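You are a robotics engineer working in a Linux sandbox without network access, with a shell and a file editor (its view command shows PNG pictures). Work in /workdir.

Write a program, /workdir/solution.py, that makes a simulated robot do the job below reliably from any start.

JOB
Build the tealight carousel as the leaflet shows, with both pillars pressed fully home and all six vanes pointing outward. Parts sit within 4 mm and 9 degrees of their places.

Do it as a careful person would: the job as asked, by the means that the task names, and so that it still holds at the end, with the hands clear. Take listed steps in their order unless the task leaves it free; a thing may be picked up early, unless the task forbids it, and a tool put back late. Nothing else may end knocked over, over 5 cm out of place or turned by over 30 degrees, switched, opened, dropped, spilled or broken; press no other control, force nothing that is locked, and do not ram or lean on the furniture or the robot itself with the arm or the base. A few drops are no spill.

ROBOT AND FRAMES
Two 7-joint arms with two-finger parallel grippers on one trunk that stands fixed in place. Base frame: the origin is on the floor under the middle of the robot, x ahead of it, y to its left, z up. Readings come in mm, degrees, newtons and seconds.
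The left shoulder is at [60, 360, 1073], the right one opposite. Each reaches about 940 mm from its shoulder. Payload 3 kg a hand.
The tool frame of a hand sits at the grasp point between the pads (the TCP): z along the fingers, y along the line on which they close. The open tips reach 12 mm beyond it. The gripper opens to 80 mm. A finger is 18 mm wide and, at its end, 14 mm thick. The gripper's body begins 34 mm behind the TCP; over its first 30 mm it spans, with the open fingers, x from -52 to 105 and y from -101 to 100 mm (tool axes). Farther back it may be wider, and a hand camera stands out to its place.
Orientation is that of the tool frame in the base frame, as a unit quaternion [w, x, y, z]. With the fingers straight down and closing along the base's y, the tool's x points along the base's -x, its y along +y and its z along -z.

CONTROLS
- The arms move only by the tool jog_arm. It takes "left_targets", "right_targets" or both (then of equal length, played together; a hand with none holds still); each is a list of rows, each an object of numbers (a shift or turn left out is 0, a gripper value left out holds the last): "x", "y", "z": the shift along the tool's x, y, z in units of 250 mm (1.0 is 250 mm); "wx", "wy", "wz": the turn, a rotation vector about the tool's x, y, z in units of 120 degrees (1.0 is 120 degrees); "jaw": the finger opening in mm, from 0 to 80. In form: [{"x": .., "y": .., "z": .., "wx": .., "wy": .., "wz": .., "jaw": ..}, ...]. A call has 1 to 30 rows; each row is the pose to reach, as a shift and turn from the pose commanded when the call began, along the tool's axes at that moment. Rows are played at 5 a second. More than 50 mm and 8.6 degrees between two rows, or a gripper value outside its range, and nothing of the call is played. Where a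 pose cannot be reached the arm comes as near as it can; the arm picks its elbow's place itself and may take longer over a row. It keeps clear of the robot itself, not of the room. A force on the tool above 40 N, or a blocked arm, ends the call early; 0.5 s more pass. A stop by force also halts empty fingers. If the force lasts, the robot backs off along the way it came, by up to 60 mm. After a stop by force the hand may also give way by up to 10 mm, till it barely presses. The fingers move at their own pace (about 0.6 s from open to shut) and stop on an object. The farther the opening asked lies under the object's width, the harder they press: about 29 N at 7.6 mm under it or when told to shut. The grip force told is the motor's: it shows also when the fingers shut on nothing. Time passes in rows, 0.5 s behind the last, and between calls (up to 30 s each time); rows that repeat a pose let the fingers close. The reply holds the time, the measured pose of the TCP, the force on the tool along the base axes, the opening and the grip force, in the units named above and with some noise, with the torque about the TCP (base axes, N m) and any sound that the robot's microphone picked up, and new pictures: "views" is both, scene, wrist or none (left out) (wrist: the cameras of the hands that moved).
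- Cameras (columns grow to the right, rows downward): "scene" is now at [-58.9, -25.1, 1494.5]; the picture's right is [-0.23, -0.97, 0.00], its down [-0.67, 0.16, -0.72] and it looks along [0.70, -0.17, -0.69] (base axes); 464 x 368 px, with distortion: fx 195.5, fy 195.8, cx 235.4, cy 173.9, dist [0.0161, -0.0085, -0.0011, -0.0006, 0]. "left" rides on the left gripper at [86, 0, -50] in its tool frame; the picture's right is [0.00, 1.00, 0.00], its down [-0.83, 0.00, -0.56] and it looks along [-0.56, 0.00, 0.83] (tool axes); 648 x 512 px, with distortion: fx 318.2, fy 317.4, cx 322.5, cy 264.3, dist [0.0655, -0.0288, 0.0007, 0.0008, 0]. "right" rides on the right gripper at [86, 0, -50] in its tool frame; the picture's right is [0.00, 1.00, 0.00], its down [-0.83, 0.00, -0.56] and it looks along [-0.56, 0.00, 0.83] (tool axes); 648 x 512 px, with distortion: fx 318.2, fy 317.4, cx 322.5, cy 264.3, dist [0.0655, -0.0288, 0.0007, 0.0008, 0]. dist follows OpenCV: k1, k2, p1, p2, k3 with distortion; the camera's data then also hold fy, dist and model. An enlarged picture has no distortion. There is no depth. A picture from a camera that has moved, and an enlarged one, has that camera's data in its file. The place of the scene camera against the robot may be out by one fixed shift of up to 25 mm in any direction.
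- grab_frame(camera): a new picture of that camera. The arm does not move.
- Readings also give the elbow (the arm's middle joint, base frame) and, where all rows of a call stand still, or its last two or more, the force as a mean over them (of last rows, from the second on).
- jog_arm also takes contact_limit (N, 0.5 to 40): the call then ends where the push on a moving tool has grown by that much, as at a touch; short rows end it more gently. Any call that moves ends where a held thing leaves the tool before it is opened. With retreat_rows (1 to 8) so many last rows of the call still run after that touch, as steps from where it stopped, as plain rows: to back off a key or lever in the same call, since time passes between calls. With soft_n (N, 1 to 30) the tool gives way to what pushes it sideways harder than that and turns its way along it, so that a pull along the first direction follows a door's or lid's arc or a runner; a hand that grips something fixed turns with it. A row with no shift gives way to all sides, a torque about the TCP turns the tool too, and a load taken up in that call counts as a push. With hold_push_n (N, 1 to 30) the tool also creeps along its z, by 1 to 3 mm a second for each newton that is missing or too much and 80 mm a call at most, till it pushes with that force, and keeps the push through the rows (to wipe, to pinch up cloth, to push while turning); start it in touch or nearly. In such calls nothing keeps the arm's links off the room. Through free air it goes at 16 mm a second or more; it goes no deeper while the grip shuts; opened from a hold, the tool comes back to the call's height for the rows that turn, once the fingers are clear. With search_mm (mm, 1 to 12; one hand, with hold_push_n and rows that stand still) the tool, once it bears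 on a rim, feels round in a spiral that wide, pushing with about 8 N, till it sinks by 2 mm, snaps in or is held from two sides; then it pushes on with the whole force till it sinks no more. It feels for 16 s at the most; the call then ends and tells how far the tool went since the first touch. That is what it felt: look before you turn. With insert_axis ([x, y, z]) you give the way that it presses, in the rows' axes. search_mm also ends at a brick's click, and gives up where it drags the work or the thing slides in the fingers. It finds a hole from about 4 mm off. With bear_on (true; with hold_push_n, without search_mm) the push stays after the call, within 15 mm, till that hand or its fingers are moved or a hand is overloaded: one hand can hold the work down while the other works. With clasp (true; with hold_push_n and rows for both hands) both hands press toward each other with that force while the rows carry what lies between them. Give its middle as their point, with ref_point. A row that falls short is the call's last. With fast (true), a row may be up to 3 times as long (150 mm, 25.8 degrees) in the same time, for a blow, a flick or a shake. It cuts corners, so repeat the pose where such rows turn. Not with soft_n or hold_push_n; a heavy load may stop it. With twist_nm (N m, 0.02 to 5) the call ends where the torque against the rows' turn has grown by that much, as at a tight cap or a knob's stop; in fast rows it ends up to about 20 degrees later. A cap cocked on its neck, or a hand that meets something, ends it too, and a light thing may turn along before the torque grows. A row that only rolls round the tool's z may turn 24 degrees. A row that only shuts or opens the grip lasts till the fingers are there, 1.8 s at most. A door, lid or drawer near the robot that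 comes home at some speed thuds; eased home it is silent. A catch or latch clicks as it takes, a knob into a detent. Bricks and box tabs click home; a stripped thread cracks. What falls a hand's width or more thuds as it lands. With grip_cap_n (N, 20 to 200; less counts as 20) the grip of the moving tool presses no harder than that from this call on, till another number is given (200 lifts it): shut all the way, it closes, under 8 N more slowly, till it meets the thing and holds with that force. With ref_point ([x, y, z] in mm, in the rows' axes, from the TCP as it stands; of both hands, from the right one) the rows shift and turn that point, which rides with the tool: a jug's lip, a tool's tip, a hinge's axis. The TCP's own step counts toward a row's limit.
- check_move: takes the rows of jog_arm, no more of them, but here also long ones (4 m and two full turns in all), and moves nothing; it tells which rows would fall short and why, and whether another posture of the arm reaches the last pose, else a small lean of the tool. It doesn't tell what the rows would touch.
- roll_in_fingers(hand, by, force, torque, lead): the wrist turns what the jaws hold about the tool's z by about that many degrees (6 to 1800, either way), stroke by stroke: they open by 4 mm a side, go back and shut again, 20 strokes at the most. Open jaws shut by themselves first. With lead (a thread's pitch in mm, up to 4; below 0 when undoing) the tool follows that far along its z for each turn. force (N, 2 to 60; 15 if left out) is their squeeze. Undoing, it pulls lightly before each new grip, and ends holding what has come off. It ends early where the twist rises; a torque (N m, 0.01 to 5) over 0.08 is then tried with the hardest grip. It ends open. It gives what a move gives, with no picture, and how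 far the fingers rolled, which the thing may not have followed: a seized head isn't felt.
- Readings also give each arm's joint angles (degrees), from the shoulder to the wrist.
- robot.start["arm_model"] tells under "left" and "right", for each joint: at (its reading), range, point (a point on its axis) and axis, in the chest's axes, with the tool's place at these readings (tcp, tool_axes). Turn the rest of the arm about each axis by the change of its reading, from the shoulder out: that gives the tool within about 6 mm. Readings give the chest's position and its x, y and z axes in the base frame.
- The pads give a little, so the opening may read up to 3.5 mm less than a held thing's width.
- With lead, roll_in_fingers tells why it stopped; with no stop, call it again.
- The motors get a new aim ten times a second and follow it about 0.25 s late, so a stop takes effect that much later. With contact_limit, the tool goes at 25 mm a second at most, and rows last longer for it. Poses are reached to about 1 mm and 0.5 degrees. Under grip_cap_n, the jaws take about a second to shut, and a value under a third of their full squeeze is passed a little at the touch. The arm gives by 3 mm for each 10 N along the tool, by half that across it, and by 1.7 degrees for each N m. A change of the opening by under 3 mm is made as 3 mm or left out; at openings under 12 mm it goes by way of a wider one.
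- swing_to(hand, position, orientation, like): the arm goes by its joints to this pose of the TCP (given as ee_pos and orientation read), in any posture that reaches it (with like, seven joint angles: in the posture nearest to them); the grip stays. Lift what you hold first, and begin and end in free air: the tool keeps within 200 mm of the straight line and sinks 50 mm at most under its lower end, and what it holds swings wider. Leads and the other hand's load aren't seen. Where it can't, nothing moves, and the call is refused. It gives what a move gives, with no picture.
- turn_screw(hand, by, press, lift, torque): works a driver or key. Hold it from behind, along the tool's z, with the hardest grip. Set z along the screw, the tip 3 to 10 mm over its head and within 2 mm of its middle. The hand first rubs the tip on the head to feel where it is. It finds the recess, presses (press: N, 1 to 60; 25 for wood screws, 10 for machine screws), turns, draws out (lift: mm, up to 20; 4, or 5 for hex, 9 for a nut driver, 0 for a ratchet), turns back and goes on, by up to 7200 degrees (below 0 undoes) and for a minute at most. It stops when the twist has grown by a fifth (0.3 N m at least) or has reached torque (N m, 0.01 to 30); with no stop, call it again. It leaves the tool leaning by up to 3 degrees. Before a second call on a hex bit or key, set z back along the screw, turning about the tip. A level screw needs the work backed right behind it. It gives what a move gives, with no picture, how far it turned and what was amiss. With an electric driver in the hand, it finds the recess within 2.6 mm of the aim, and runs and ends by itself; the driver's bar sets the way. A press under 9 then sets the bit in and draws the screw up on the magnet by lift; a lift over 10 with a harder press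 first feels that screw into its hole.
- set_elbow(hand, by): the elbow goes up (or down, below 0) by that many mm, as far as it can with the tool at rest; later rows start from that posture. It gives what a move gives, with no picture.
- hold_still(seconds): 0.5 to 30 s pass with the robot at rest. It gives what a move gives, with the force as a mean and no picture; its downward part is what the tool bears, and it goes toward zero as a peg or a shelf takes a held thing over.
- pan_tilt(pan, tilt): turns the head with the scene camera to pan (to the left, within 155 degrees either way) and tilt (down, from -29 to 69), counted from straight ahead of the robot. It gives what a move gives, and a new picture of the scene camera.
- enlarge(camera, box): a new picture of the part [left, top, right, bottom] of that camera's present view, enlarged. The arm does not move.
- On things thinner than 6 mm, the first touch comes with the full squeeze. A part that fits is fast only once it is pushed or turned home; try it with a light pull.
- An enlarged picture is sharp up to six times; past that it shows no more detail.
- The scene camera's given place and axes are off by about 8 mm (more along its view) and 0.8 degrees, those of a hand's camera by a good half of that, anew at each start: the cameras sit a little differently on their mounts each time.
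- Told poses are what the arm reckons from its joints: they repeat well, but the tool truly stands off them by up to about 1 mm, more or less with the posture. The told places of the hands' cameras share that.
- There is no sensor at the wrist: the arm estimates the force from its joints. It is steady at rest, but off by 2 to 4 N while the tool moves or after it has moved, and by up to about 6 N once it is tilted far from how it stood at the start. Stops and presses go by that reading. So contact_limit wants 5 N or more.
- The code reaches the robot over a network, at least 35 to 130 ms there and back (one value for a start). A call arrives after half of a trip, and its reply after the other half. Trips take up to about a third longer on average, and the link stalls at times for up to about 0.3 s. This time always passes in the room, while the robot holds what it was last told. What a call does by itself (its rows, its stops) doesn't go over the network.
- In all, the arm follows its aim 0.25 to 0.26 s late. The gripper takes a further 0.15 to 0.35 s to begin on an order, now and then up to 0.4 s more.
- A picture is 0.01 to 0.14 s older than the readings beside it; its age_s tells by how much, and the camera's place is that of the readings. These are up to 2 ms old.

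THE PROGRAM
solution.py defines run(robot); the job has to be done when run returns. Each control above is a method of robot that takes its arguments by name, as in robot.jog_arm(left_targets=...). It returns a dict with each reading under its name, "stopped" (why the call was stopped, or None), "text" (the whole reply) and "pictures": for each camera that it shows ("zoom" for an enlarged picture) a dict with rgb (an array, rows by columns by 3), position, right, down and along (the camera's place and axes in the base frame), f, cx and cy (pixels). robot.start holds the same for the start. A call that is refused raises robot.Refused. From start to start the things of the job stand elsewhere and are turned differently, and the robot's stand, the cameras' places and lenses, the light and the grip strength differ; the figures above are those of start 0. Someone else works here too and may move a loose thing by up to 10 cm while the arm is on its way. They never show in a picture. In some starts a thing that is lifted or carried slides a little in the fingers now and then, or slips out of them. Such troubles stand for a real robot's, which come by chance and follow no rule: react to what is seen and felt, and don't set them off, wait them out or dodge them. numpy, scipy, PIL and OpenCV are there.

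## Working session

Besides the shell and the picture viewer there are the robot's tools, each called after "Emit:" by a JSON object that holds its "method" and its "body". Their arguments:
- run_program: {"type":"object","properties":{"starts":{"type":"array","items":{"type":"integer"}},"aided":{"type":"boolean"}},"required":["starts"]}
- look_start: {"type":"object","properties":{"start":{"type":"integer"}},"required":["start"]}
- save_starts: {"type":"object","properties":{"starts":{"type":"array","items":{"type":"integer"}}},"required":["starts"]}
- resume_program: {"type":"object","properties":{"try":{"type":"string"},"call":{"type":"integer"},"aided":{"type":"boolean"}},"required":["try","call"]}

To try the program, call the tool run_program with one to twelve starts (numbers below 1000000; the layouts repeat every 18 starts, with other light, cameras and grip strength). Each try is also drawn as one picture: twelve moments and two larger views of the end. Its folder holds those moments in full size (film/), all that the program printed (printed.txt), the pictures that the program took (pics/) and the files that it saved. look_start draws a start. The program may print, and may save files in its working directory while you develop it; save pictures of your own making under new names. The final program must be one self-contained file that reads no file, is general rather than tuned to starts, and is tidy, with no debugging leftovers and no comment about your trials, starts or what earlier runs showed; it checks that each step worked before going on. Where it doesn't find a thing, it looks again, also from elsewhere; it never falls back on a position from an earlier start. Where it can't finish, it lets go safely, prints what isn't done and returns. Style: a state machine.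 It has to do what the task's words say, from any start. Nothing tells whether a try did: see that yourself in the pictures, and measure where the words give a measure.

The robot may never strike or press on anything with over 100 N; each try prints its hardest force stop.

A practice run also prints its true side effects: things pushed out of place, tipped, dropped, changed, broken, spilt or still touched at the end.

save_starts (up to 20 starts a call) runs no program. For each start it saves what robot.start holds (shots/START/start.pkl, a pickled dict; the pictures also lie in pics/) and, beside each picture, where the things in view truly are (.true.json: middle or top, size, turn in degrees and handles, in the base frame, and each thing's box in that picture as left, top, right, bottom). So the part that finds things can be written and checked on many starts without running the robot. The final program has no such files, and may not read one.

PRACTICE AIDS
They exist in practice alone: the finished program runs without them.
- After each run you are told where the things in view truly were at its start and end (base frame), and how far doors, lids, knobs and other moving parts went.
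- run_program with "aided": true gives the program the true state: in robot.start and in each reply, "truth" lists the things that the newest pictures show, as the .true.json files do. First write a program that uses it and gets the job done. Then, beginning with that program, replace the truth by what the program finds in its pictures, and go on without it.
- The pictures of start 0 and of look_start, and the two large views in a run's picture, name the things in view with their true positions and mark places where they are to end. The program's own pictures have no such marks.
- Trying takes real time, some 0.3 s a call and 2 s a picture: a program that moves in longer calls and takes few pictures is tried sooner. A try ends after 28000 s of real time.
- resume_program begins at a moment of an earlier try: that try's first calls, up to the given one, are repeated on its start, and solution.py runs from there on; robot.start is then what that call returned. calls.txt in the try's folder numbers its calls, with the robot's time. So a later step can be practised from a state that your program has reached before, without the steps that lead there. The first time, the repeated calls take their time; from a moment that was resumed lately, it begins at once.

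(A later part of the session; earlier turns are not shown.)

```bash
cd /workdir && cat src/c_vision.py src/d_search.py src/e_arm.py
```

```text
# ---------------------------------------------------------------------------------------------------------------------
# Vision: fitting the models to the edges in pictures
# ---------------------------------------------------------------------------------------------------------------------

CONTRAST = np.array([[1 / 3, 1, 0], [1 / 3, -1, 1], [1 / 3, 0, -1]], np.float32) * np.float32([1, 2, 2])


KINDRED = {"wood": "warm", "walnut": "warm", "brass": "warm", "white": "grey", "metal": "grey"}


def ramp(values, low, high):
    return np.clip((values - low) / (high - low), 0, 1)


def chroma(rgb):
    return -np.diff(np.log(rgb + 3), axis=-1)


def colour_shares(rgb, cast):
    """How much each pixel is of each colour, from 0 to 1. The cast is the chroma that the camera gives to the mat."""
    a, b = np.moveaxis(chroma(rgb) - cast, -1, 0)
    red, green = ramp(a - 1.2 * np.maximum(b, 0), 0.3, 0.5), ramp(-a, 0.18, 0.34)
    warm = ramp(a + b, 0.2, 0.36) * (1 - red) * (1 - green)
    walnut = warm * ramp(a - b, 0.04, 0.13)
    grey = 1 - np.maximum(np.maximum(red, green), warm)
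    return {"red": red, "green": green, "warm": warm, "walnut": walnut, "wood": warm - walnut, "grey": grey,
            "brass": warm * ramp(b, 0.35, 0.55), "white": grey * ramp(a, 0.01, 0.05), "metal": 0 * grey}


class View:
    """A picture without distortion, with the pose of its camera and the hands as they stood when it was taken."""

    def __init__(self, picture, pose, hand, cast, blockers=()):
        self.rgb = picture["rgb"].astype(np.float32)
        self.focal, self.middle = picture["f"], np.array([picture["cx"], picture["cy"]])
        self.size = np.array(self.rgb.shape[1::-1])
        self.pose, self.hand, self.cast, self.blockers = pose, hand, cast, list(blockers)
        self.pads = None

    def shares(self):
        """The picture's colours, with white and black told from the mat by their brightness."""
        rgb = cv2.GaussianBlur(self.rgb, (0, 0), 1.0 if self.focal > 600 else 0.6)
        shares, light = colour_shares(rgb, self.cast), rgb.mean(2)
        mat = np.median(light[shares["grey"] >= np.percentile(shares["grey"], 80)])
        return dict(shares, white=shares["white"] * (light > 1.12 * mat), black=light < 0.45 * mat, brass=shares["wood"])

    def project(self, points):
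        """Pixels and depths of points of the base frame."""
        local = (points - origin(self.pose)) @ self.pose[:3, :3]
        depth = np.maximum(local[..., 2], 1.0)
        return local[..., :2] / depth[..., None] * self.focal + self.middle, depth

    def shows(self, pixels, border=0):
        return ((pixels >= border) & (pixels <= self.size - 1 - border)).all(-1)


def sample(image, pixels):
    """The image's values at an N x M x 2 array of pixels."""
    return cv2.remap(image, pixels.astype(np.float32), None, cv2.INTER_LINEAR, borderMode=cv2.BORDER_REPLICATE)


def lumps_on_rays(eye, points, bodies):
    """Yields body, lump and where each ray enters and leaves it, for the lumps that come near any of the rays."""
    rays = unit(points - eye)
    for body in bodies:
        if length(np.cross(rays, body.centre - eye)).min() < body.shape.radius:
            back = inverse(body.pose)
            local_eye, local_points = carry(back, eye)[0], carry(back, points)
            local_rays = rays @ body.pose[:3, :3]
            for lump in body.shape.lumps:
                near = length(np.cross(local_rays, lump.centre - local_eye)) < lump.radius
                if near.any():
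                    enter, leave = np.ones(len(points)), np.zeros(len(points))
                    enter[near], leave[near] = lump.crossing(local_eye, local_points[near])
                    yield body, lump, enter, leave


def outline(body, view, scene, count=240):
    """Points on the body's visible outlines, the outward normals of their planes of sight, and their pieces."""
    eye = carry(inverse(body.pose), origin(view.pose))[0]
    pieces = body.shape.pieces
    edges, owners = [], []
    for i, piece in enumerate(pieces):
        sight = eye - piece.edges[:, 0]
        if isinstance(piece, Mark):
            seen = ((sight * piece.must_face).sum(1) > 0) & ((sight * piece.must_not_face).sum(1) < 0)
            seen &= angle(sight, -piece.must_not_face[0]) < 75
        else:
            seen = (sight[:, None] * piece.edge_normals).sum(-1).prod(1) < 0
        edges.append(piece.edges[seen])
        owners += [i] * seen.sum()
    edges, owners = np.concatenate(edges), np.array(owners, int)
    span = length(np.cross(unit(edges[:, 0] - eye), unit(edges[:, 1] - eye)))
    span *= np.array([(sum(span[owners == i]) + 1e-6) ** -0.3 for i in range(len(pieces))])[owners]
    at = np.interp((np.arange(count) + 0.5) / count * span.sum(), np.append(0, span.cumsum()), np.arange(len(span) + 1))
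    edges, owners = edges[at.astype(int)], owners[at.astype(int)]
    points = edges[:, 0] + (at % 1)[:, None] * (edges[:, 1] - edges[:, 0])
    normals = unit(np.cross(edges[:, 0] - eye, edges[:, 1] - eye))
    inside = np.array([piece.centre for piece in pieces])[owners] - eye
    normals *= -np.sign((normals * inside).sum(1))[:, None]
    colours = body.shape.colours[owners]

    world = carry(body.pose, points)
    keep = view.shows(view.project(world)[0], 6)
    beside = carry(body.pose, points + 0.4 * normals)
    marked = np.array([isinstance(piece, Mark) for piece in pieces])[owners]
    others = [other for other in scene if other is not body] + view.blockers
    for other, lump, enter, leave in lumps_on_rays(origin(view.pose), beside, [body] + others):
        crossed = (leave > enter) & ~(marked & (lump is body.shape.lumps[0]) & (other is body))
        keep &= ~(crossed & (enter < 0.998)) & ~(crossed & (colours == lump.colour) & (other is body))
    return points[keep], normals[keep], owners[keep]


def edge_candidates(view, points, normals, colours, reach, count=4):
    """For each outline point, the likeliest edges within reach: their planes of sight (camera axes) and scores."""
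    pixels, depth = view.project(points)
    across = unit((normals @ view.pose[:3, :3])[:, :2])
    along = across[:, ::-1] * (1, -1)
    wanted = reach * view.focal / np.median(depth)
    pitch = max(1.0, wanted / 24)
    steps = np.arange(-int(wanted / pitch) - 8, int(wanted / pitch) + 9) * pitch
    lines = pixels[:, None] + steps[:, None] * across[:, None]
    rgb = sum(sample(view.rgb, lines + k * pitch * along[:, None]) for k in (-2, -1, 0, 1, 2)) / 5
    tones = rgb @ CONTRAST
    slope = ndimage.gaussian_filter1d(tones, 1.2, axis=1, order=1)
    size = length(slope)
    strength = size / (ndimage.uniform_filter1d(tones[..., 0], 7, axis=1) + 15)
    score = strength / (strength + 0.04) * side_agreement(view, rgb, slope, colours)
    before, after = np.roll(size, 1, 1), np.roll(size, -1, 1)
    score *= (size >= before) & (size > after) & view.shows(lines, 2)
    score[:, :6] = score[:, -6:] = 0
    offset = steps + pitch * 0.5 * (after - before) / np.maximum(2 * size - before - after, 1e-6)
    best = np.argsort(-score, axis=1)[:, :count]
    score, offset = np.take_along_axis(score, best, 1), np.take_along_axis(offset, best, 1)
    found = pixels[:, None] + np.where(score > 0, offset, 0)[..., None] * across[:, None] - view.middle
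    planes = np.dstack([np.repeat(across[:, None], count, 1), -(found * across[:, None]).sum(-1) / view.focal])
    return unit(planes), score


def side_agreement(view, rgb, slope, colours):
    """How well the colours on the two sides of each spot on the lines suit the edge of a piece of its colour."""
    shares = colour_shares(rgb, view.cast)
    agreement = np.ones(rgb.shape[:2])
    for colour in set(colours):
        rows = colours == colour
        if colour in ("shade", "black"):
            agreement[rows] = np.where(slope[rows, :, 0] > 0, 1.0, 0.1)
        else:
            own = ndimage.uniform_filter1d(shares[colour][rows], 3, axis=1)
            kin = ndimage.uniform_filter1d(shares[KINDRED.get(colour, colour)][rows], 3, axis=1)
            agreement[rows] = (0.15 + 0.85 * np.roll(kin, 3, 1)) * (1 - 0.6 * np.roll(own, -4, 1))
    return agreement


def fit(loose, views, scene, reaches=(3.0, 1.2, 0.6), drift=None, mounts=False):
    """Moves the loose bodies till their outlines lie on the edges in the views.

    loose maps each body to how far it may be off: along and about the axes of its pivot. drift gives, for each hand,
    how far its pictures may have been taken from their told poses. With mounts, one common correction of each hand's
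    camera is found as well. Returns for each body the share of its outline that was found, and these corrections.
    """
    bodies = list(loose)
    hands = sorted({view.hand for view in views}) if mounts else []
    drift = drift or {}
    spreads = [loose[body] for body in bodies] + [(6, 6, 6, 0.8, 0.8, 0.8)] * len(hands)
    spreads += [drift.get(view.hand, 0.2) * np.array([1, 1, 1, 0.15, 0.15, 0.15]) for view in views]
    stiffness = 1 / np.square(np.array(spreads, float).ravel())
    x = np.zeros((len(spreads), 6))
    blocks = [[len(bodies) + len(hands) + j] + [len(bodies) + i for i, hand in enumerate(hands) if hand == view.hand]
              for j, view in enumerate(views)]
    pivots, view_starts = [body.pivot for body in bodies], [view.pose for view in views]
    body_starts = [inverse(body.pivot) @ body.pose for body in bodies]
    for reach in reaches:
        matches = []
        for (i, body), (j, view) in itertools.product(enumerate(bodies), enumerate(views)):
            if body.shape is OPEN_PADS and body is not view.pads:
                continue
            points, normals, owners = outline(body, view, scene)
            if len(points) > 5:
                world, normals = carry(body.pose, points), normals @ body.pose[:3, :3].T
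                colours = body.shape.colours[owners]
                matches.append((i, j, points) + edge_candidates(view, world, normals, colours, reach))
        for width in reach * np.array([0.7, 0.5, 0.35, 0.25, 0.25]):
            curvature, pull = np.diag(stiffness), stiffness * x.ravel()
            found, wanted = np.zeros((2, len(bodies)))
            for i, j, points, planes, scores in matches:
                body, view = bodies[i], views[j]
                world = carry(body.pose, points)
                local = (world - origin(view.pose)) @ view.pose[:3, :3]
                pixel = np.median(local[:, 2]) / view.focal
                errors = (planes * local[:, None]).sum(-1)
                weights = scores / (1 + np.square(errors / max(width, 0.6 * pixel))) ** 2
                rows = np.arange(len(points)), weights.argmax(1)
                error, weight, plane = errors[rows], weights[rows], planes[rows]
                normal = plane @ view.pose[:3, :3].T @ pivots[i][:3, :3]
                lever = carry(inverse(pivots[i]), world) - x[i, :3]
                of_body = np.hstack([normal, np.radians(np.cross(lever, normal))])
                of_view = -np.hstack([plane, np.radians(np.cross(local, plane))])
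                jacobian = np.hstack([of_body] + [of_view] * len(blocks[j]))
                index = (6 * np.array([i] + blocks[j])[:, None] + np.arange(6)).ravel()
                weighted = jacobian.T * weight / np.square(0.3 + 1.5 * pixel)
                curvature[np.ix_(index, index)] += weighted @ jacobian
                pull[index] += weighted @ error
                found[i] += ((np.abs(error) < 0.3 + pixel) * np.minimum(scores[rows] / 0.3, 1)).sum()
                wanted[i] += len(points)
            x -= np.linalg.solve(curvature, pull).reshape(-1, 6)
            for i, body in enumerate(bodies):
                body.pose = pivots[i] @ nudged(HERE, x[i]) @ body_starts[i]
            for j, view in enumerate(views):
                view.pose = view_starts[j] @ nudged(HERE, x[blocks[j]].sum(0))
    for view, pose in zip(views, view_starts):
        view.fitted, view.pose = view.pose, pose
    support = dict(zip(bodies, found / np.maximum(wanted, 40)))
    return support, {hand: nudged(HERE, x[len(bodies) + i]) for i, hand in enumerate(hands)}
# ---------------------------------------------------------------------------------------------------------------------
# Vision: finding things by their colour
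# ---------------------------------------------------------------------------------------------------------------------

ON_TOP, ANY_WAY = np.array([1, 1, 0, 0, 0, 1.0]), np.ones(6)


def silhouettes(view, bodies, margin, colours=None):
    """The mask of the bodies' pieces in the view (of these colours only, if given), widened by the margin in mm."""
    mask = np.zeros(view.rgb.shape[:2], np.uint8)
    for body in bodies:
        for piece in body.shape.lumps + list(body.shape.marks):
            if colours is None or piece.colour in colours:
                pixels, depth = view.project(carry(body.pose, piece.corners))
                if depth.min() > 10 and (pixels.max(0) > 0).all() and (pixels.min(0) < view.size).all():
                    hull = cv2.convexHull(pixels.round().astype(np.int32))
                    cv2.fillConvexPoly(mask, hull, 1)
                    cv2.polylines(mask, [hull], True, 1, int(2 * margin * view.focal / depth.mean()) + 1)
    return mask > 0


class Evidence:
    """Where a view shows a shape's colours that the known bodies don't account for."""

    def __init__(self, view, shape, known, margin=2.0):
        self.view, self.maps = view, {}
        hidden = silhouettes(view, view.blockers, 2.0)
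        covered = silhouettes(view, [body for body in known if body.shape.pieces], margin) | (view.shares["grey"] < 0.5)
        for colour in shape.dots:
            alike = ("wood", "walnut", "brass") if KINDRED.get(colour) == "warm" else (colour,)
            explained = silhouettes(view, known, margin, alike) & (view.shares[KINDRED.get(colour, colour)] > 0.3)
            own = (view.shares[colour] > 0.45) & ~explained & ~hidden
            floor = np.where(covered, -0.3, -0.3 if colour == "white" else -1.0)
            floor[explained | hidden] = 0
            away = cv2.distanceTransform((~own).astype(np.uint8), cv2.DIST_L2, 3) / view.focal
            self.maps[colour] = np.dstack([np.minimum(away, 1), floor]).astype(np.float32)

    def rate(self, points, colour, blur):
        """1 for points on the colour, -1 for points more than blur off it, and 0 where the view can't tell."""
        pixels, depth = self.view.project(points)
        away, floor = np.moveaxis(sample(self.maps[colour], pixels), -1, 0)
        shown = self.view.shows(pixels) & (depth > 20)
        value = np.maximum(1 - 2 * away * depth / blur, floor) * shown
        return value, shown * np.where(value == 0, 0.4, 1)


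def rating(shape, poses, evidence, blur=2.0):
    """How well the shape at each pose agrees with the colours in the views, from -1 to 1."""
    total, seen, count = 0, 0, 0
    for colour, dots in shape.dots.items():
        points = carry(poses, dots).astype(np.float32)
        count += len(dots)
        for source in evidence:
            value, shown = source.rate(points, colour, blur)
            total, seen = total + value.sum(1), seen + shown.sum(1)
    return total / np.maximum(seen, 0.6 * count * min(3, len(evidence)))


def improved(shape, poses, freedom, evidence, start, floor=-np.inf, keep=40):
    """The best of the poses, with their ratings, after a random descent that begins with steps of the start size."""
    scale = freedom * ([0.6] * 3 + [36 / shape.radius] * 3)
    for i, size in enumerate(np.geomspace(start, 0.4, 14)):
        scores = rating(shape, poses, evidence, 1.5 * size + 1)
        scores -= 0.05 * np.maximum(floor - carry(poses, shape.corners[::3])[..., 2].min(1), 0)
        best = scores.reshape(6, -1).argmax(0) * keep + np.arange(keep) if i else np.arange(len(poses))
        best = best[np.argsort(-scores[best])][:keep if size > start / 3 else 12]
        leaders, scores, keep = poses[best], scores[best], len(best)
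        steps = RANDOM.normal(size=(6 * keep, 6)) * scale * size
        steps[:keep] = 0
        poses = nudged(np.tile(leaders @ shift(shape.centre), (6, 1, 1)), steps) @ shift(-shape.centre)
    return leaders, scores


def onto_colour(shape, poses, evidence, area):
    """The poses shifted sideways so that the shape covers spots of its colour within the area."""
    colour, dots = next(iter(shape.dots.items()))
    anchors = carry(poses, dots)[np.arange(len(poses)), RANDOM.integers(len(dots), size=len(poses))]
    low, high = area
    pitch = max(2.0, np.sqrt(np.prod(high - low) / 16000))
    grid = np.stack(np.meshgrid(np.arange(low[0], high[0], pitch), np.arange(low[1], high[1], pitch)), -1)
    levels, which = np.unique(np.round(anchors[:, 2] / 8) * 8, return_inverse=True)
    offsets = np.zeros_like(anchors)
    for k, level in enumerate(levels):
        spots = np.dstack([grid, np.full(grid.shape[:2], level)])
        value, shown = np.sum([source.rate(spots, colour, 8.0) for source in evidence], 0)
        odds = np.maximum(value / np.maximum(shown, 0.6 * min(3, len(evidence))), 0).ravel() ** 4 + 1e-12
        rows = which == k
        picked = grid.reshape(-1, 2)[RANDOM.choice(len(odds), rows.sum(), p=odds / odds.sum())]
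        offsets[rows, :2] = picked - anchors[rows, :2]
    return shift(offsets) @ poses


def spun(shape, pose, views):
    """The pose turned about the shape's own axis so that its holes lie on the darkest spots."""
    poses = pose @ about(Z, np.arange(-180 / shape.symmetry, 180 / shape.symmetry, 1.5))
    contrast = np.zeros(len(poses))
    for view in views:
        light = np.log(cv2.GaussianBlur(view.rgb.mean(2), (0, 0), 1.0) + 10)
        for mark in shape.marks:
            rim = mark.corners - mark.centre
            inner, outer = (view.project(carry(poses, mark.centre + rim * k))[0] for k in (0.6, 1.6))
            step = np.median(sample(light, outer), 1) - sample(light, inner).mean(1)
            contrast += np.clip(step, -0.3, 0.6) * view.shows(outer).all(1)
    return poses[contrast.argmax()]


class Find(namedtuple("Find", "pose colour edges doubt")):
    """A pose, how well the colours and the edges agree with it, and how unlikely it was beforehand."""

    @property
    def score(self):
        return self.colour + self.edges - self.doubt


def on_edges(shape, pose, views, evidence, known, slack, doubt=0.0, drift=None):
    body = Body(shape, pose)
    if shape in (BASE, TURNTABLE, HUB):
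        fit({body: slack}, views, known, (4.0, 2.0), drift)
        body.pose = spun(shape, body.pose, views)
    support = fit({body: slack}, views, known, (4.0, 2.0, 1.0), drift)[0][body]
    return Find(body.pose, rating(shape, body.pose[None], evidence)[0], support, doubt)


def search(shape, views, known, area, top, count=900):
    """The likeliest pose of one more thing of this shape on the top, within the area (its two corners)."""
    evidence = [Evidence(view, shape, known) for view in views]
    rests = [(rest, ON_TOP, 0.0) for rest in shape.usual + shape.racked]
    if shape.fallen:
        poses = np.array(shape.usual + shape.fallen)[RANDOM.integers(len(shape.usual + shape.fallen), size=count)]
        askew = shape.grounded(turn(RANDOM.normal(size=(count, 3)) * 20) @ poses)
        rests += [(rest, ON_TOP, 0.12) for rest in shape.fallen]
        rests += [(shift(np.outer(RANDOM.choice([0, 0, 10, BASE_TOP], count), Z)) @ askew, ANY_WAY, 0.18)]
    spins = about(Z, RANDOM.uniform(-1, 1, count) * (5 if shape is RACKS else 180))
    poses = np.concatenate([shift(top * Z) @ spins @ rest for rest, _, _ in rests])
    leaders = []
    for poses, (_, freedom, doubt) in zip(np.split(onto_colour(shape, poses, evidence, area), len(rests)), rests):
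        poses, scores = improved(shape, poses, freedom, evidence, 8.0, top - 1)
        slack = (3, 3, 1, 1.5, 1.5, 8) if freedom is ON_TOP else (3, 3, 3, 8, 8, 8)
        others = np.flatnonzero(length(origin(poses) - origin(poses[0])) > 10)
        leaders += [(scores[i] - doubt, poses[i], slack, doubt) for i in [0, *others[:1]]]
    leaders.sort(key=lambda leader: -leader[0])
    finds = [on_edges(shape, pose, views, evidence, known, slack, doubt)
             for score, pose, slack, doubt in leaders[:6] if score > leaders[0][0] - 0.3]
    return max(finds, key=lambda find: find.score)
# ---------------------------------------------------------------------------------------------------------------------
# Kinematics
# ---------------------------------------------------------------------------------------------------------------------

JOINT_MARGIN = 6.0


def tube(start, end, radius):
    pose = shift(start) @ inverse(levelled(end - start))
    return lathe([(radius, 0), (radius, length(end - start))], corners=12, pose=pose)


class Arm:
    """One arm. A posture is an array of its seven joint angles."""

    def __init__(self, model, chest):
        self.axes, self.points = unit(np.array(model["axis"]) @ chest[:3, :3].T), carry(chest, model["point"])
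        self.zero, self.tool = np.array(model["at"]), chest @ frame(*model["tool_axes"], model["tcp"])
        low, high = np.array(model["range"]).T
        self.low, self.high = low + JOINT_MARGIN, high - JOINT_MARGIN
        self.twists = np.zeros((7, 4, 4))
        self.twists[:, :3, :3] = np.cross(np.eye(3), self.axes[:, None])
        self.twists[:, :3, 3] = np.cross(self.points, self.axes)
        shoulder, _, upper, elbow, wrist = self.points[:5]
        inward, bend = self.axes[5] * -np.sign(shoulder[1]), self.axes[3]
        back = self.axes[4] * np.sign(self.axes[4] @ (elbow - wrist))
        self.shapes = {
            2: Shape("upper arm", [tube(shoulder, upper, 75), tube(elbow - 115 * bend, elbow + 115 * bend, 65)]),
            4: Shape("forearm", [tube(wrist + 400 * back, wrist + 170 * back, 66),
                                 tube(wrist + 75 * inward + 240 * back, wrist + 75 * inward, 52),
                                 tube(wrist - 58 * inward, wrist + 135 * inward, 58)]),
            5: Shape("wrist", [tube(wrist, self.points[6] - 107 * self.tool[:3, 2], 58)])}
        self.easy = np.array([0, 20, 0, 90, 0, 70, (low[6] + high[6]) / 2])
        self.spread = np.array([120, 120, 50, 120, 110, 110, 220.0])
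        samples = self.easy + RANDOM.uniform(-1, 1, (60000, 7)) * (70, 60, 50, 75, 150, 105, 160)
        samples = samples[(samples > self.low).all(1) & (samples < self.high).all(1)]
        tools = self.forward(samples)
        useful = (tools[:, 0, 3] > 350) & (np.abs(tools[:, 2, 3] - 930) < 280) & (tools[:, 2, 2] < 0.7)
        self.samples = samples[useful]
        self.index = cKDTree(self.features(tools[useful], self.strain(self.samples)))

    @staticmethod
    def features(tools, strain):
        return np.column_stack([origin(tools) / 250, tools[:, :3, 0], tools[:, :3, 2], 0.5 * np.sqrt(strain)])

    def strain(self, postures):
        """How awkward each posture is: about 0.3 for an easy one, and 1 more next to a joint's limit."""
        room = np.minimum(postures - self.low, self.high - postures)
        return (np.square((postures - self.easy) / self.spread) + np.exp(-room / 8)).sum(-1)

    def links(self, postures):
        """How each link has moved from where the model tells it."""
        a = np.radians(postures - self.zero)[..., None, None]
        moves = HERE + np.sin(a) * self.twists + (1 - np.cos(a)) * (self.twists @ self.twists)
        for i in range(1, 7):
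            moves[..., i, :, :] = moves[..., i - 1, :, :] @ moves[..., i, :, :]
        return moves

    def forward(self, postures):
        return self.links(postures)[..., 6, :, :] @ self.tool

    def joints(self, moves):
        return (moves[..., :3, :3] @ self.points[..., None])[..., 0] + origin(moves)

    def solids(self, postures):
        moves = self.links(postures)
        return joined([shape.solids.at(moves[..., link, :, :]) for link, shape in self.shapes.items()])

    def bodies(self, posture):
        moves = self.links(posture)
        return [Body(shape, moves[link]) for link, shape in self.shapes.items()]

    def may_reach(self, tools):
        """False for tool poses that are surely too far away."""
        local = np.einsum("ki,kij->kj", self.points[0] - origin(tools), tools[:, :3, :3])
        return np.hypot(length(local[:, :2]) - 88, local[:, 2] + 210) < 724

    def solve(self, tools, postures=None, rounds=16):
        """Postures for the tool poses and whether they reach them: easy ones, or those next to the postures given."""
        ease = postures is None
        if ease:
            postures = self.samples[self.index.query(self.features(tools, np.zeros(len(tools))), eps=0.3)[1]]
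        weights = np.array([1, 1, 1, 5, 5, 5.0])
        for i in range(rounds):
            moves = self.links(postures)
            now = moves[:, 6] @ self.tool
            error = step_between(now, tools) * weights
            axes = (moves[..., :3, :3] @ self.axes[..., None])[..., 0]
            levers = np.radians(np.cross(axes, origin(now)[:, None] - self.joints(moves)))
            slopes = np.concatenate([levers, axes], axis=-1) * weights
            relief = np.zeros_like(postures)
            if ease and i < rounds - 4:
                push = np.exp((postures - self.high) / 8) - np.exp((self.low - postures) / 8)
                relief = np.clip(-1500 * (postures - self.easy) / self.spread ** 2 - 40 * push, -12, 12)
            wanted = error * (150 / np.maximum(length(error), 150))[:, None] - (relief[:, None] @ slopes)[:, 0]
            damped = slopes.swapaxes(1, 2) @ slopes + 0.1 * np.eye(6)
            step = relief + (slopes @ np.linalg.solve(damped, wanted[..., None]))[..., 0]
            postures = np.clip(postures + step * (25 / np.maximum(np.abs(step).max(1), 25))[:, None], self.low, self.high)
        return postures, length(step_between(self.forward(postures), tools) * weights) < 1.0
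```

```bash
cd /workdir && cat src/f_cell.py src/h_stock.py
```

```text
# ---------------------------------------------------------------------------------------------------------------------
# The robot at its bench: readings, moves and pictures
# ---------------------------------------------------------------------------------------------------------------------

CAMERA_PLACE = np.array([86.0, 0, -50])
DOWNWARD = frame(-X, Y, -Z)
TRAVEL_GAP = 14.0


class Mishap(Exception):
    """A step didn't work out. The state machine takes stock and tries anew."""


def camera_turn(picture):
    return frame(picture["right"], picture["down"], picture["along"])


class Hand:
    """A gripper with its arm and its camera."""

    def __init__(self, name, start):
        self.name = name
        self.arm = Arm(start["arm_model"][name], frame(*start["chest axes"], start["chest position"]))
        self.side = np.sign(self.arm.points[0, 1])
        self.lens = {key: value for key, value in start["pictures"][name].items() if key != "rgb"}
        self.frame_size = np.array(start["pictures"][name]["rgb"].shape[1::-1])
        self.mount = inverse(self.arm.tool) @ camera_turn(self.lens)
        self.mount[:3, 3] = CAMERA_PLACE
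        self.mount_error, self.cast = HERE, np.zeros(2)
        self.load, self.grip_width = None, 0.0
        self.read(start)

    def read(self, reply):
        w, x, y, z = reply[f"{self.name}_orientation"]
        self.tool = frame(*Rotation.from_quat([x, y, z, w]).as_matrix().T, reply[f"{self.name}_ee_pos"])
        self.posture, self.force = np.array(reply[f"{self.name}_joint angles"]), np.array(reply[f"{self.name}_ft_force"])
        self.opening = reply[f"{self.name}_width"]
        if self.load:
            self.load.pose = self.tool @ inverse(self.grip)

    def take(self, load):
        """Notes that the hand holds the load where that now is."""
        self.load, self.grip_width, load.grip = load, self.opening, inverse(load.pose) @ self.tool

    def drop(self):
        self.load.grip = self.load = None

    @property
    def grip(self):
        return self.load.grip

    @property
    def camera(self):
        return self.tool @ self.mount @ self.mount_error

    def bodies(self, camera=True):
        return [Body(hand_shape(round(self.opening), camera), self.tool)] + self.arm.bodies(self.posture)

    def solids(self, postures, openings=None):
        """The arm, the hand and, unless openings are given, the present load, in each posture."""
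        tools = self.arm.forward(postures)
        groups = [hand_solids(tools, self.opening if openings is None else openings), self.arm.solids(postures)]
        if self.load and openings is None:
            groups.append(self.load.shape.solids.at(tools @ inverse(self.grip)))
        return joined(groups)

    def window(self, points):
        """The box of the camera's picture that holds the points."""
        local = carry(inverse(self.camera), points)
        plane = np.clip(local[:, :2] / np.maximum(local[:, 2:], 10), -1.1, 1.1)
        plane *= 1 + np.polyval([self.lens["dist"][1], self.lens["dist"][0], 0], np.square(plane).sum(1))[:, None]
        pixels = np.clip(plane * self.lens["f"] + (self.lens["cx"], self.lens["cy"]), 0, self.frame_size)
        size = self.frame_size * np.clip(((np.ptp(pixels, axis=0) + 16) / self.frame_size).max(), 1 / 6, 1)
        low = np.clip((pixels.min(0) + pixels.max(0) - size) / 2, 0, self.frame_size - size)
        return np.concatenate([low, low + size]).astype(int).tolist()


def effort(a, b):
    return length((a - b) * (2, 2, 1.5, 1.5, 0.8, 0.8, 0.5))


def legs(arm, start, end):
    """The stops on a swing between two postures, so that the tool doesn't stray or sink far within any leg."""
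    points = origin(arm.forward(np.linspace(start, end, 20)))
    straying = length(points - np.linspace(points[0], points[-1], 20)).max()
    if straying < 150 and points[:, 2].min() > points[[0, -1], 2].min() - 35:
        return [end] if effort(start, end) > 0.3 else []
    return legs(arm, start, (start + end) / 2) + legs(arm, (start + end) / 2, end)


def way_stations(arm, ends, count):
    """Postures that may lie on a way between the two ends: drawn back from either, or high up between them."""
    near, between = np.repeat(ends, count, 0), ends[0] + RANDOM.uniform(0, 1, (count, 1)) * (ends[1] - ends[0])
    rises = np.tile(np.linspace(40, 280, count), 2)[:, None]
    retreats = (shift(rises * RANDOM.uniform((-0.4, -0.2, 1), (0, 0.2, 1), (2 * count, 3))
                      - np.outer(RANDOM.choice([0, 0, 70], 2 * count), X)) @ arm.forward(near)
                @ shift(np.outer(RANDOM.choice([0, 0, 60], 2 * count), -Z)))
    high = arm.forward(between)
    high[:, :3, 3] = origin(high) * Y + RANDOM.uniform((480, -150, 950), (700, 150, 1200), (count, 3))
    postures, reached = arm.solve(np.concatenate([retreats, high]), np.concatenate([near, between]))
    return postures[reached]


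class Cell:
    """The robot, and what it knows of the things around it."""

    def __init__(self, robot):
        self.robot = robot
        self.left, self.right = self.hands = Hand("left", robot.start), Hand("right", robot.start)
        self.fixtures, self.parts, self.top, self.settled = [], [], None, False

    def other(self, hand):
        return self.left if hand is self.right else self.right

    def scene(self, *but):
        return [body for body in self.fixtures + self.parts if body not in but]

    def at_rest(self, *but):
        """What stands or lies on the bench."""
        return self.scene(self.left.load, self.right.load, *but)

    def stands_in_hole(self, part):
        bearers = [body.solids for body in self.at_rest(part) if body.shape in (RACKS, BASE, HUB)]
        return clearances(part.shape.solids.at(part.pose[None]), joined(bearers)).min() < -3

    def call(self, control, **arguments):
        try:
            reply = getattr(self.robot, control)(**arguments)
        except self.robot.Refused as refusal:
            raise Mishap(f"{control} was refused: {refusal}") from None
        self.settled = control == "hold_still"
        for hand in self.hands:
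            hand.read(reply)
        for hand in self.hands:
            if hand.load and hand.opening < 0.6 < hand.grip_width - 0.4:
                self.parts.remove(hand.load)
                hand.drop()
                raise Mishap(f"the {hand.name} hand has lost its load")
        return reply

    def settle(self):
        if not self.settled:
            self.call("hold_still", seconds=0.5)

    def set_jaws(self, hand, opening):
        for _ in range(2):
            self.call("jog_arm", **{f"{hand.name}_targets": [{"jaw": float(opening)}] * 4})
            if hand.opening > opening - 1.5 and (opening == 0 or hand.opening < opening + 3.5):
                break

    def slide(self, hand, goal, stride=20.0, **guards):
        """Moves the tool straight to the goal, by the stride in each row. Returns why it stopped short, if it did."""
        step = step_between(HERE, inverse(hand.tool) @ goal)
        count = min(int(max(length(step[:3]) / stride, length(step[3:]) / 7)) + 1, 29)
        rows = np.outer([*range(1, count + 1), count], step / count / np.repeat([250, 120], 3))
        rows = [dict(zip(("x", "y", "z", "wx", "wy", "wz"), row)) for row in rows.tolist()]
        return self.call("jog_arm", **{f"{hand.name}_targets": rows}, **guards)["stopped"]

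    def slide_freely(self, hand, goal, stride=20.0, **guards):
        stopped = self.slide(hand, goal, stride, **guards)
        if stopped or length(origin(goal) - origin(hand.tool)) > 6:
            raise Mishap(f"the {hand.name} hand was held up: {stopped}")

    def clear_posture(self, hand, tool):
        """A posture with the tool at this pose, or above it where that is too near to things; None if there is none."""
        postures, usable = hand.arm.solve(shift(np.outer((0, 50, 100, 160, 220), Z)) @ tool)
        for body in self.at_rest():
            usable &= clearances(hand.solids(postures), body.solids, 25.0).min(1) >= 25
        return postures[usable.argmax()] if usable.any() else None

    def park(self, hand):
        posture = self.clear_posture(hand, shift((610 if hand.load else 540, hand.side * 440, 1060)) @ DOWNWARD)
        if posture is not None:
            self.swing(hand, self.way(hand, posture))

    def travel(self, hand, posture, *further):
        """Brings the arm into the posture. The other one, if empty, makes room for that and for the further postures."""
        other = self.other(hand)
        gap = clearances(hand.solids(np.array([posture, *further])), other.solids(other.posture), 30.0).min()
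        if gap < 25 and not other.load:
            self.park(other)
        elif gap < 0:
            raise Mishap(f"the {other.name} hand is in the way")
        try:
            stops = self.way(hand, posture)
        except Mishap:
            if other.load:
                raise
            self.park(other)
            stops = self.way(hand, posture)
        self.swing(hand, stops)

    def swing(self, hand, stops):
        for stop in stops:
            tool = hand.arm.forward(stop)
            orientation = np.roll(Rotation.from_matrix(tool[:3, :3]).as_quat(), 1)
            reply = self.call("swing_to", hand=hand.name, position=origin(tool).tolist(),
                              orientation=orientation.tolist(), like=stop.tolist())
            if reply["stopped"] or length(origin(tool) - origin(hand.tool)) > 5:
                raise Mishap(f"the {hand.name} arm was held up: {reply['stopped']}")

    def way(self, hand, goal):
        """The postures of a short way to the goal that keeps the travel gap, or what gap its ends have."""
        arm, other = hand.arm, self.other(hand)
        others = joined([body.solids for body in self.at_rest()] + [other.solids(other.posture)])
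        ends = np.array([arm.solve(hand.tool[None], hand.posture[None])[0][0], goal])
        needed = clearances(hand.solids(ends), others, TRAVEL_GAP).min(0) - 1.5
        front = min(carry(self.fixtures[1].pose, BENCH.corners)[:, 0].min() + 30 if hand.load else 0,
                    origin(arm.forward(ends))[:, 0].min() - 5)

        def clear(postures):
            over_bench = origin(arm.forward(postures))[:, 0] > front
            return over_bench & (clearances(hand.solids(postures), others, TRAVEL_GAP) >= needed).all(1)

        def passable(a, b):
            return clear(np.linspace(a, b, int(effort(a, b) / 2.5) + 3)).all()

        if passable(*ends):
            return legs(arm, *ends)
        for count in (8, 12, 20, 30):
            stops = way_stations(arm, ends, count)
            stops = np.concatenate([ends, stops[clear(stops)]])
            i, j = np.triu_indices(len(stops), 1)
            for share in (0.5, 0.2, 0.8):
                hopeful = clear(stops[i] + share * (stops[j] - stops[i]))
                i, j = i[hopeful], j[hopeful]
            costs = np.zeros((len(stops), len(stops)))
            costs[i, j] = costs[j, i] = effort(stops[i], stops[j]) + 12
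            for _ in range(60):
                onward = csgraph.dijkstra(costs, indices=1, return_predecessors=True)[1]
                path = [0]
                while onward[path[-1]] >= 0:
                    path.append(onward[path[-1]])
                blocked = [(i, j) for i, j in itertools.pairwise(path) if not passable(stops[i], stops[j])]
                if not blocked:
                    break
                for i, j in blocked:
                    costs[i, j] = costs[j, i] = 0
            if len(path) > 1 and not blocked:
                return [leg for i, j in itertools.pairwise(path) for leg in legs(arm, stops[i], stops[j])]
        raise Mishap(f"no free way for the {hand.name} arm")

    def look(self, hand, points=None):
        """A picture from the hand's camera, enlarged to these points if any are given."""
        self.settle()
        box_ = [0, 0, *hand.frame_size.tolist()] if points is None else hand.window(points)
        picture = self.robot.enlarge(camera=hand.name, box=box_)["pictures"]["zoom"]
        # The picture's axes tell the tool's orientation more finely than the readings do.
        hand.tool[:3, :3] = camera_turn(picture)[:3, :3] @ hand.mount[:3, :3].T
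        if hand.load:
            hand.load.pose = hand.tool @ inverse(hand.grip)
        return View(picture, hand.camera, hand.name, hand.cast, hand.bodies(False)[:1] + self.other(hand).bodies())
# ---------------------------------------------------------------------------------------------------------------------
# The leaflet: which part goes where, in its order
# ---------------------------------------------------------------------------------------------------------------------

PIN_DEPTH, TRUNK_DEPTH, SPINDLE_DEPTH = 21.3, 9.0, 12.0
PIN_HEIGHT = PILLAR.corners[:, 2].max() - PILLAR_HEIGHT
KIT = {BASE: 1, BEAM: 1, PILLAR: 2, TURNTABLE: 1, HUB: 1, TEALIGHT: 4, FINIAL: 2, TREE: 2, VANE: 6}


class Seat:
    """The place of a part on the part in the parent seat. The depth is how far the two slide into each other."""

    def __init__(self, shape, parent=None, place=HERE, depth=0.0):
        self.shape, self.parent, self.place, self.depth = shape, parent, place, depth
        self.guides, self.gates = [parent], [depth]
        self.part, self.pressed = None, False

    @property
    def done(self):
        return self.part is not None and (self.pressed or self.shape is not PILLAR)

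    def fill(self, part):
        if self.part:
            self.part.seat = None
        self.part, self.pressed = part, self.pressed and part is self.part
        if part:
            part.seat = self

    def pose(self, height=0.0):
        """The pose of its part at that height over home."""
        return self.parent.part.pose @ self.place @ shift(height * Z)

    def misfit(self, pose):
        """How far aside, how high and how askew a part at this pose is."""
        spins = GRASPS[self.shape].spins
        steps = step_between(self.pose() @ spins, pose)
        step = steps[length(steps[:, 3:]).argmin()]
        return length(step[:2]), step[2], length(step[3:5] if spins is ALL_ROUND else step[3:])

    def holds(self, part):
        aside, height, askew = self.misfit(part.pose)
        return aside < 2.5 and askew < 7 and -3 < height < (self.depth if self.shape is PILLAR else 2.5)


class BeamSeat(Seat):
    """The beam first passes the spindle's tip, wherever that leans, and then the pins of the pillars."""

    def __init__(self, base, turntable, pillars):
        place = shift((BASE_TOP + PILLAR_HEIGHT) * Z)
        super().__init__(BEAM, base, place, SPINDLE_TOP - PIN_DEPTH - PILLAR_HEIGHT)
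        self.guides, self.gates = [turntable, *pillars], [self.depth, PIN_HEIGHT]

    def pose(self, height=0.0):
        turntable, *pillars = (seat.part for seat in self.guides)
        pins = np.array([carry(pillar.pose, (PILLAR_HEIGHT + PIN_HEIGHT) * Z)[0] for pillar in pillars])
        along = unit((pins[1] - pins[0]) * (1, 1, 0))
        pose = frame(along, np.cross(Z, along), Z, pins.mean(0) + (height - PIN_HEIGHT) * Z)
        if height > self.depth - 15:
            pose[:2, 3] = carry(turntable.pose, SPINDLE_TOP * Z)[0, :2]
        return pose


def leaflet():
    base = Seat(BASE)
    tealights = [Seat(TEALIGHT, base, shift((*ring, BASE_TOP)), RING_HEIGHT) for ring in RINGS]
    turntable = Seat(TURNTABLE, base, shift((BASE_TOP - PIN_DEPTH) * Z) @ about(Z, 90.0), PIN_DEPTH)
    trees = [Seat(TREE, turntable, shift((x, 0, DISC_TOP - TRUNK_DEPTH)), TRUNK_DEPTH) for x in (-TREE_X, TREE_X)]
    pillars = [Seat(PILLAR, base, shift((x, 0, BASE_TOP)), -PILLAR.corners[:, 2].min()) for x in (-PILLAR_X, PILLAR_X)]
    beam = BeamSeat(base, turntable, pillars)
    finials = [Seat(FINIAL, pillar, shift((PILLAR_HEIGHT + BEAM_TOP) * Z), PIN_HEIGHT - BEAM_TOP) for pillar in pillars]
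    hub = Seat(HUB, turntable, shift((SPINDLE_TOP - SPINDLE_DEPTH) * Z) @ about(Z, 90.0), SPINDLE_DEPTH)
    vanes = [Seat(VANE, hub, VANE_SEATS[k], -VANE.corners[:, 2].min()) for k in (0, 3, 1, 4, 2, 5)]
    return [base, *tealights, turntable, *trees, *pillars, beam, *finials, hub, *vanes]


# ---------------------------------------------------------------------------------------------------------------------
# Taking stock: where everything is
# ---------------------------------------------------------------------------------------------------------------------

USUAL_TOP = 740.0
IN_REACH = np.array([(530, -660), (980, 200.0)])
SURE = 0.8

# How far a thing may be from where it is thought to be.
FIXED, RESTING, IN_FINGERS = (0.01,) * 6, (3, 3, 0.8, 2, 2, 6), (1.5, 0.4, 1.5, 1.5, 6, 1.5)
BUILT_IN = {BASE: (1.5, 1.5, 0.4, 0.1, 0.1, 1), TURNTABLE: (1, 1, 0.5, 1, 1, 5), PILLAR: (1, 1, 0.5, 0.4, 0.4, 0.01),
            HUB: (1.5, 1.5, 0.8, 2, 2, 5)}

# Hand, place of the tool, its turn and its lean: first counted from the robot, then from the racks.
FIRST_LOOKS = [("left", (640, 180, 1050), 0, 0), ("right", (630, -160, 1050), 0, 0),
               ("right", (630, -380, 1050), 0, 0), ("left", (640, 0, 1050), 0, 0)]
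CLOSER_LOOKS = [("left", (5, 155, 310), 180, 15), ("left", (-35, 125, 310), -90, 0), ("right", (-15, -435, 300), 0, 0),
                ("right", (-35, -355, 310), -88, 0), ("right", (-25, -205, 310), 88, 0)]


class Stock:
    """Keeps the cell's knowledge of the bench in step with the pictures."""

    def __init__(self, cell, seats):
        self.cell, self.seats, self.surveys = cell, seats, 0

    def survey(self):
        """Looks over the whole bench, from other places each time, and accounts for all parts."""
        cell = self.cell
        views = self.overlook(FIRST_LOOKS, np.zeros(3))
        calibrated = bool(cell.fixtures)
        if not calibrated:
            for hand in cell.hands:
                self.learn_camera(hand, [view for view in views if view.hand == hand.name])
            self.find_bench(views)
        views += self.overlook(CLOSER_LOOKS, origin(cell.fixtures[0].pose))
        self.surveys += 1
        self.confirm(views)
        for shape, count in KIT.items():
            while sum(part.shape is shape for part in cell.parts) < count and self.find(shape, views):
                if not calibrated and shape in (BASE, PILLAR, HUB):
                    self.calibrate(views)
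        if not calibrated:
            self.calibrate(views)
        self.assign()

    def overlook(self, looks, anchor):
        cell, views = self.cell, []
        for name, place, yaw, lean in looks:
            hand = getattr(cell, name)
            jitter = RANDOM.uniform(-1, 1, 6) * (30, 30, 0, 0, 0, 25) * min(self.surveys, 1)
            tool = nudged(shift(anchor + place) @ about(Y, -lean) @ about(Z, yaw) @ DOWNWARD, jitter)
            posture = cell.clear_posture(hand, tool)
            if posture is not None:
                cell.travel(hand, posture)
                view = cell.look(hand)
                view.blockers += [Body(holder.load.shape, holder.load.pose) for holder in cell.hands if holder.load]
                view.pads = Body(OPEN_PADS, hand.tool)
                views.append(view)
        return views

    @staticmethod
    def learn_camera(hand, views):
        """Finds the camera's colour cast from the mat, and roughly its true place from the hand's own pads."""
        spots = np.column_stack([RANDOM.uniform((570, -500), (900, 50), (3000, 2)), np.full(3000, USUAL_TOP)])
        pixels = [view.project(spots)[0] for view in views]
        tones = [sample(view.rgb, at[None])[0, view.shows(at)] for view, at in zip(views, pixels)]
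        hand.cast = np.median(chroma(np.concatenate(tones)), axis=0)
        told, tries = [view.pose for view in views], []
        for offset in shift(list(itertools.product((-6, 0, 6), repeat=3))):
            for view, pose in zip(views, told):
                view.pose, view.cast = pose @ offset, hand.cast
            support, errors = fit({view.pads: FIXED for view in views}, views, [], (4.0, 2.0, 1.0), mounts=True)
            tries.append((sum(support.values()), offset @ errors[hand.name]))
        error = max(tries, key=lambda tried: tried[0])[1]
        hand.mount_error = hand.mount_error @ error
        for view, pose in zip(views, told):
            view.pose = pose @ error

    def find_bench(self, views):
        found = search(RACKS, views, [], IN_REACH, USUAL_TOP)
        if found.score < SURE - 0.2:
            self.surveys += 1
            raise Mishap("the racks are not in sight")
        self.cell.fixtures = [Body(shape, found.pose) for shape in (RACKS, BENCH, SURROUNDINGS)]
        self.calibrate(views)

    def calibrate(self, views):
        """Fits the cameras' places on the hands together with all that has been found."""
        cell, racks = self.cell, self.cell.fixtures[0]
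        evidence = [Evidence(view, RACKS, cell.parts) for view in views]
        racks.pose = max((on_edges(RACKS, racks.pose @ shift(x * X), views, evidence, cell.parts, (3, 3, 2, 0.1, 0.1, 1))
                          for x in (-8, 0, 8)), key=lambda find: find.score).pose
        loose = {body: (5, 5, 4, 0.1, 0.1, 3) if body.shape in (RACKS, BASE) else (4, 4, 3, 2, 2, 5)
                 for body in [racks] + cell.parts} | {view.pads: FIXED for view in views}
        errors = fit(loose, views, cell.scene(), (6.0, 3.0, 2.0, 1.2), mounts=True)[1]
        for hand in cell.hands:
            hand.mount_error = hand.mount_error @ errors[hand.name]
        for view in views:
            view.pose = view.pose @ errors[view.hand]
        cell.top = np.percentile([carry(body.pose, body.shape.corners)[:, 2].min() for body in [racks] + cell.parts], 35)
        for body in cell.fixtures:
            body.pose = shift((*origin(racks.pose)[:2], cell.top))

    def find(self, shape, views):
        """Adds the likeliest further part of this shape, if the views leave little doubt of it."""
        cell = self.cell
        area = origin(cell.fixtures[0].pose)[:2] + np.array([(-260, -620), (185, 200)])
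        found = search(shape, views, cell.at_rest(), area, cell.top)
        if found.score > SURE:
            cell.parts.append(Body(shape, found.pose))
        return found.score > SURE

    def confirm(self, views):
        """Fits the parts where they were last seen, and forgets those that are no longer there."""
        cell = self.cell
        built = [seat.part for seat in self.seats if seat.part]
        for part in built + [part for part in cell.parts if part not in built and part.grip is None]:
            others = cell.at_rest(part)
            evidence = [Evidence(view, part.shape, others) for view in views]
            found = on_edges(part.shape, part.pose, views, evidence, others, RESTING)
            if part.shape is BASE and found.score < SURE:
                found = search(BASE, views, cell.at_rest(*built), IN_REACH, cell.top)
                twins = found.pose @ about(Z, np.array([0, 180.0]))
                found = found._replace(pose=twins[length(step_between(part.pose, twins)).argmin()])
            if found.score > (SURE - 0.3 if part.seat else SURE):
                before, part.pose = part.pose, found.pose
                self.carry_along({part: before})
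            else:
                cell.parts.remove(part)

    def assign(self):
        """Tells from the parts' poses which seats are filled."""
        for seat in self.seats:
            parts = [part for part in self.cell.at_rest() if part.shape is seat.shape]
            if seat.parent:
                parts = [part for part in parts if all(guide.part for guide in seat.guides) and seat.holds(part)]
            seat.fill(parts[0] if parts else None)

    def carry_along(self, former):
        """Given the former poses of parts that have moved, moves with them what is built on them."""
        former = dict(former)
        for seat in self.seats:
            parent = seat.parent and seat.parent.part
            if seat.part and seat.part not in former and parent in former:
                former[seat.part] = seat.part.pose
                seat.part.pose = parent.pose @ inverse(former[parent]) @ seat.part.pose

    def measure(self, loose, hands, points, reaches=(3.0, 1.2, 0.6)):
        """Fits the loose parts to close-ups of the points, as the first of the hands reckons. Returns their support."""
        cell = self.cell
        views = [cell.look(hand, points) for hand in hands]
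        former = {part: part.pose for part in loose}
        drift = {hand.name: 1.2 for hand in hands[1:]} | {hands[0].name: 0.05}
        support = fit(loose, views, cell.scene(), reaches, drift)[0]
        self.carry_along(former)
        for hand in cell.hands:
            if hand.load in loose:
                hand.take(hand.load)
        return support
```

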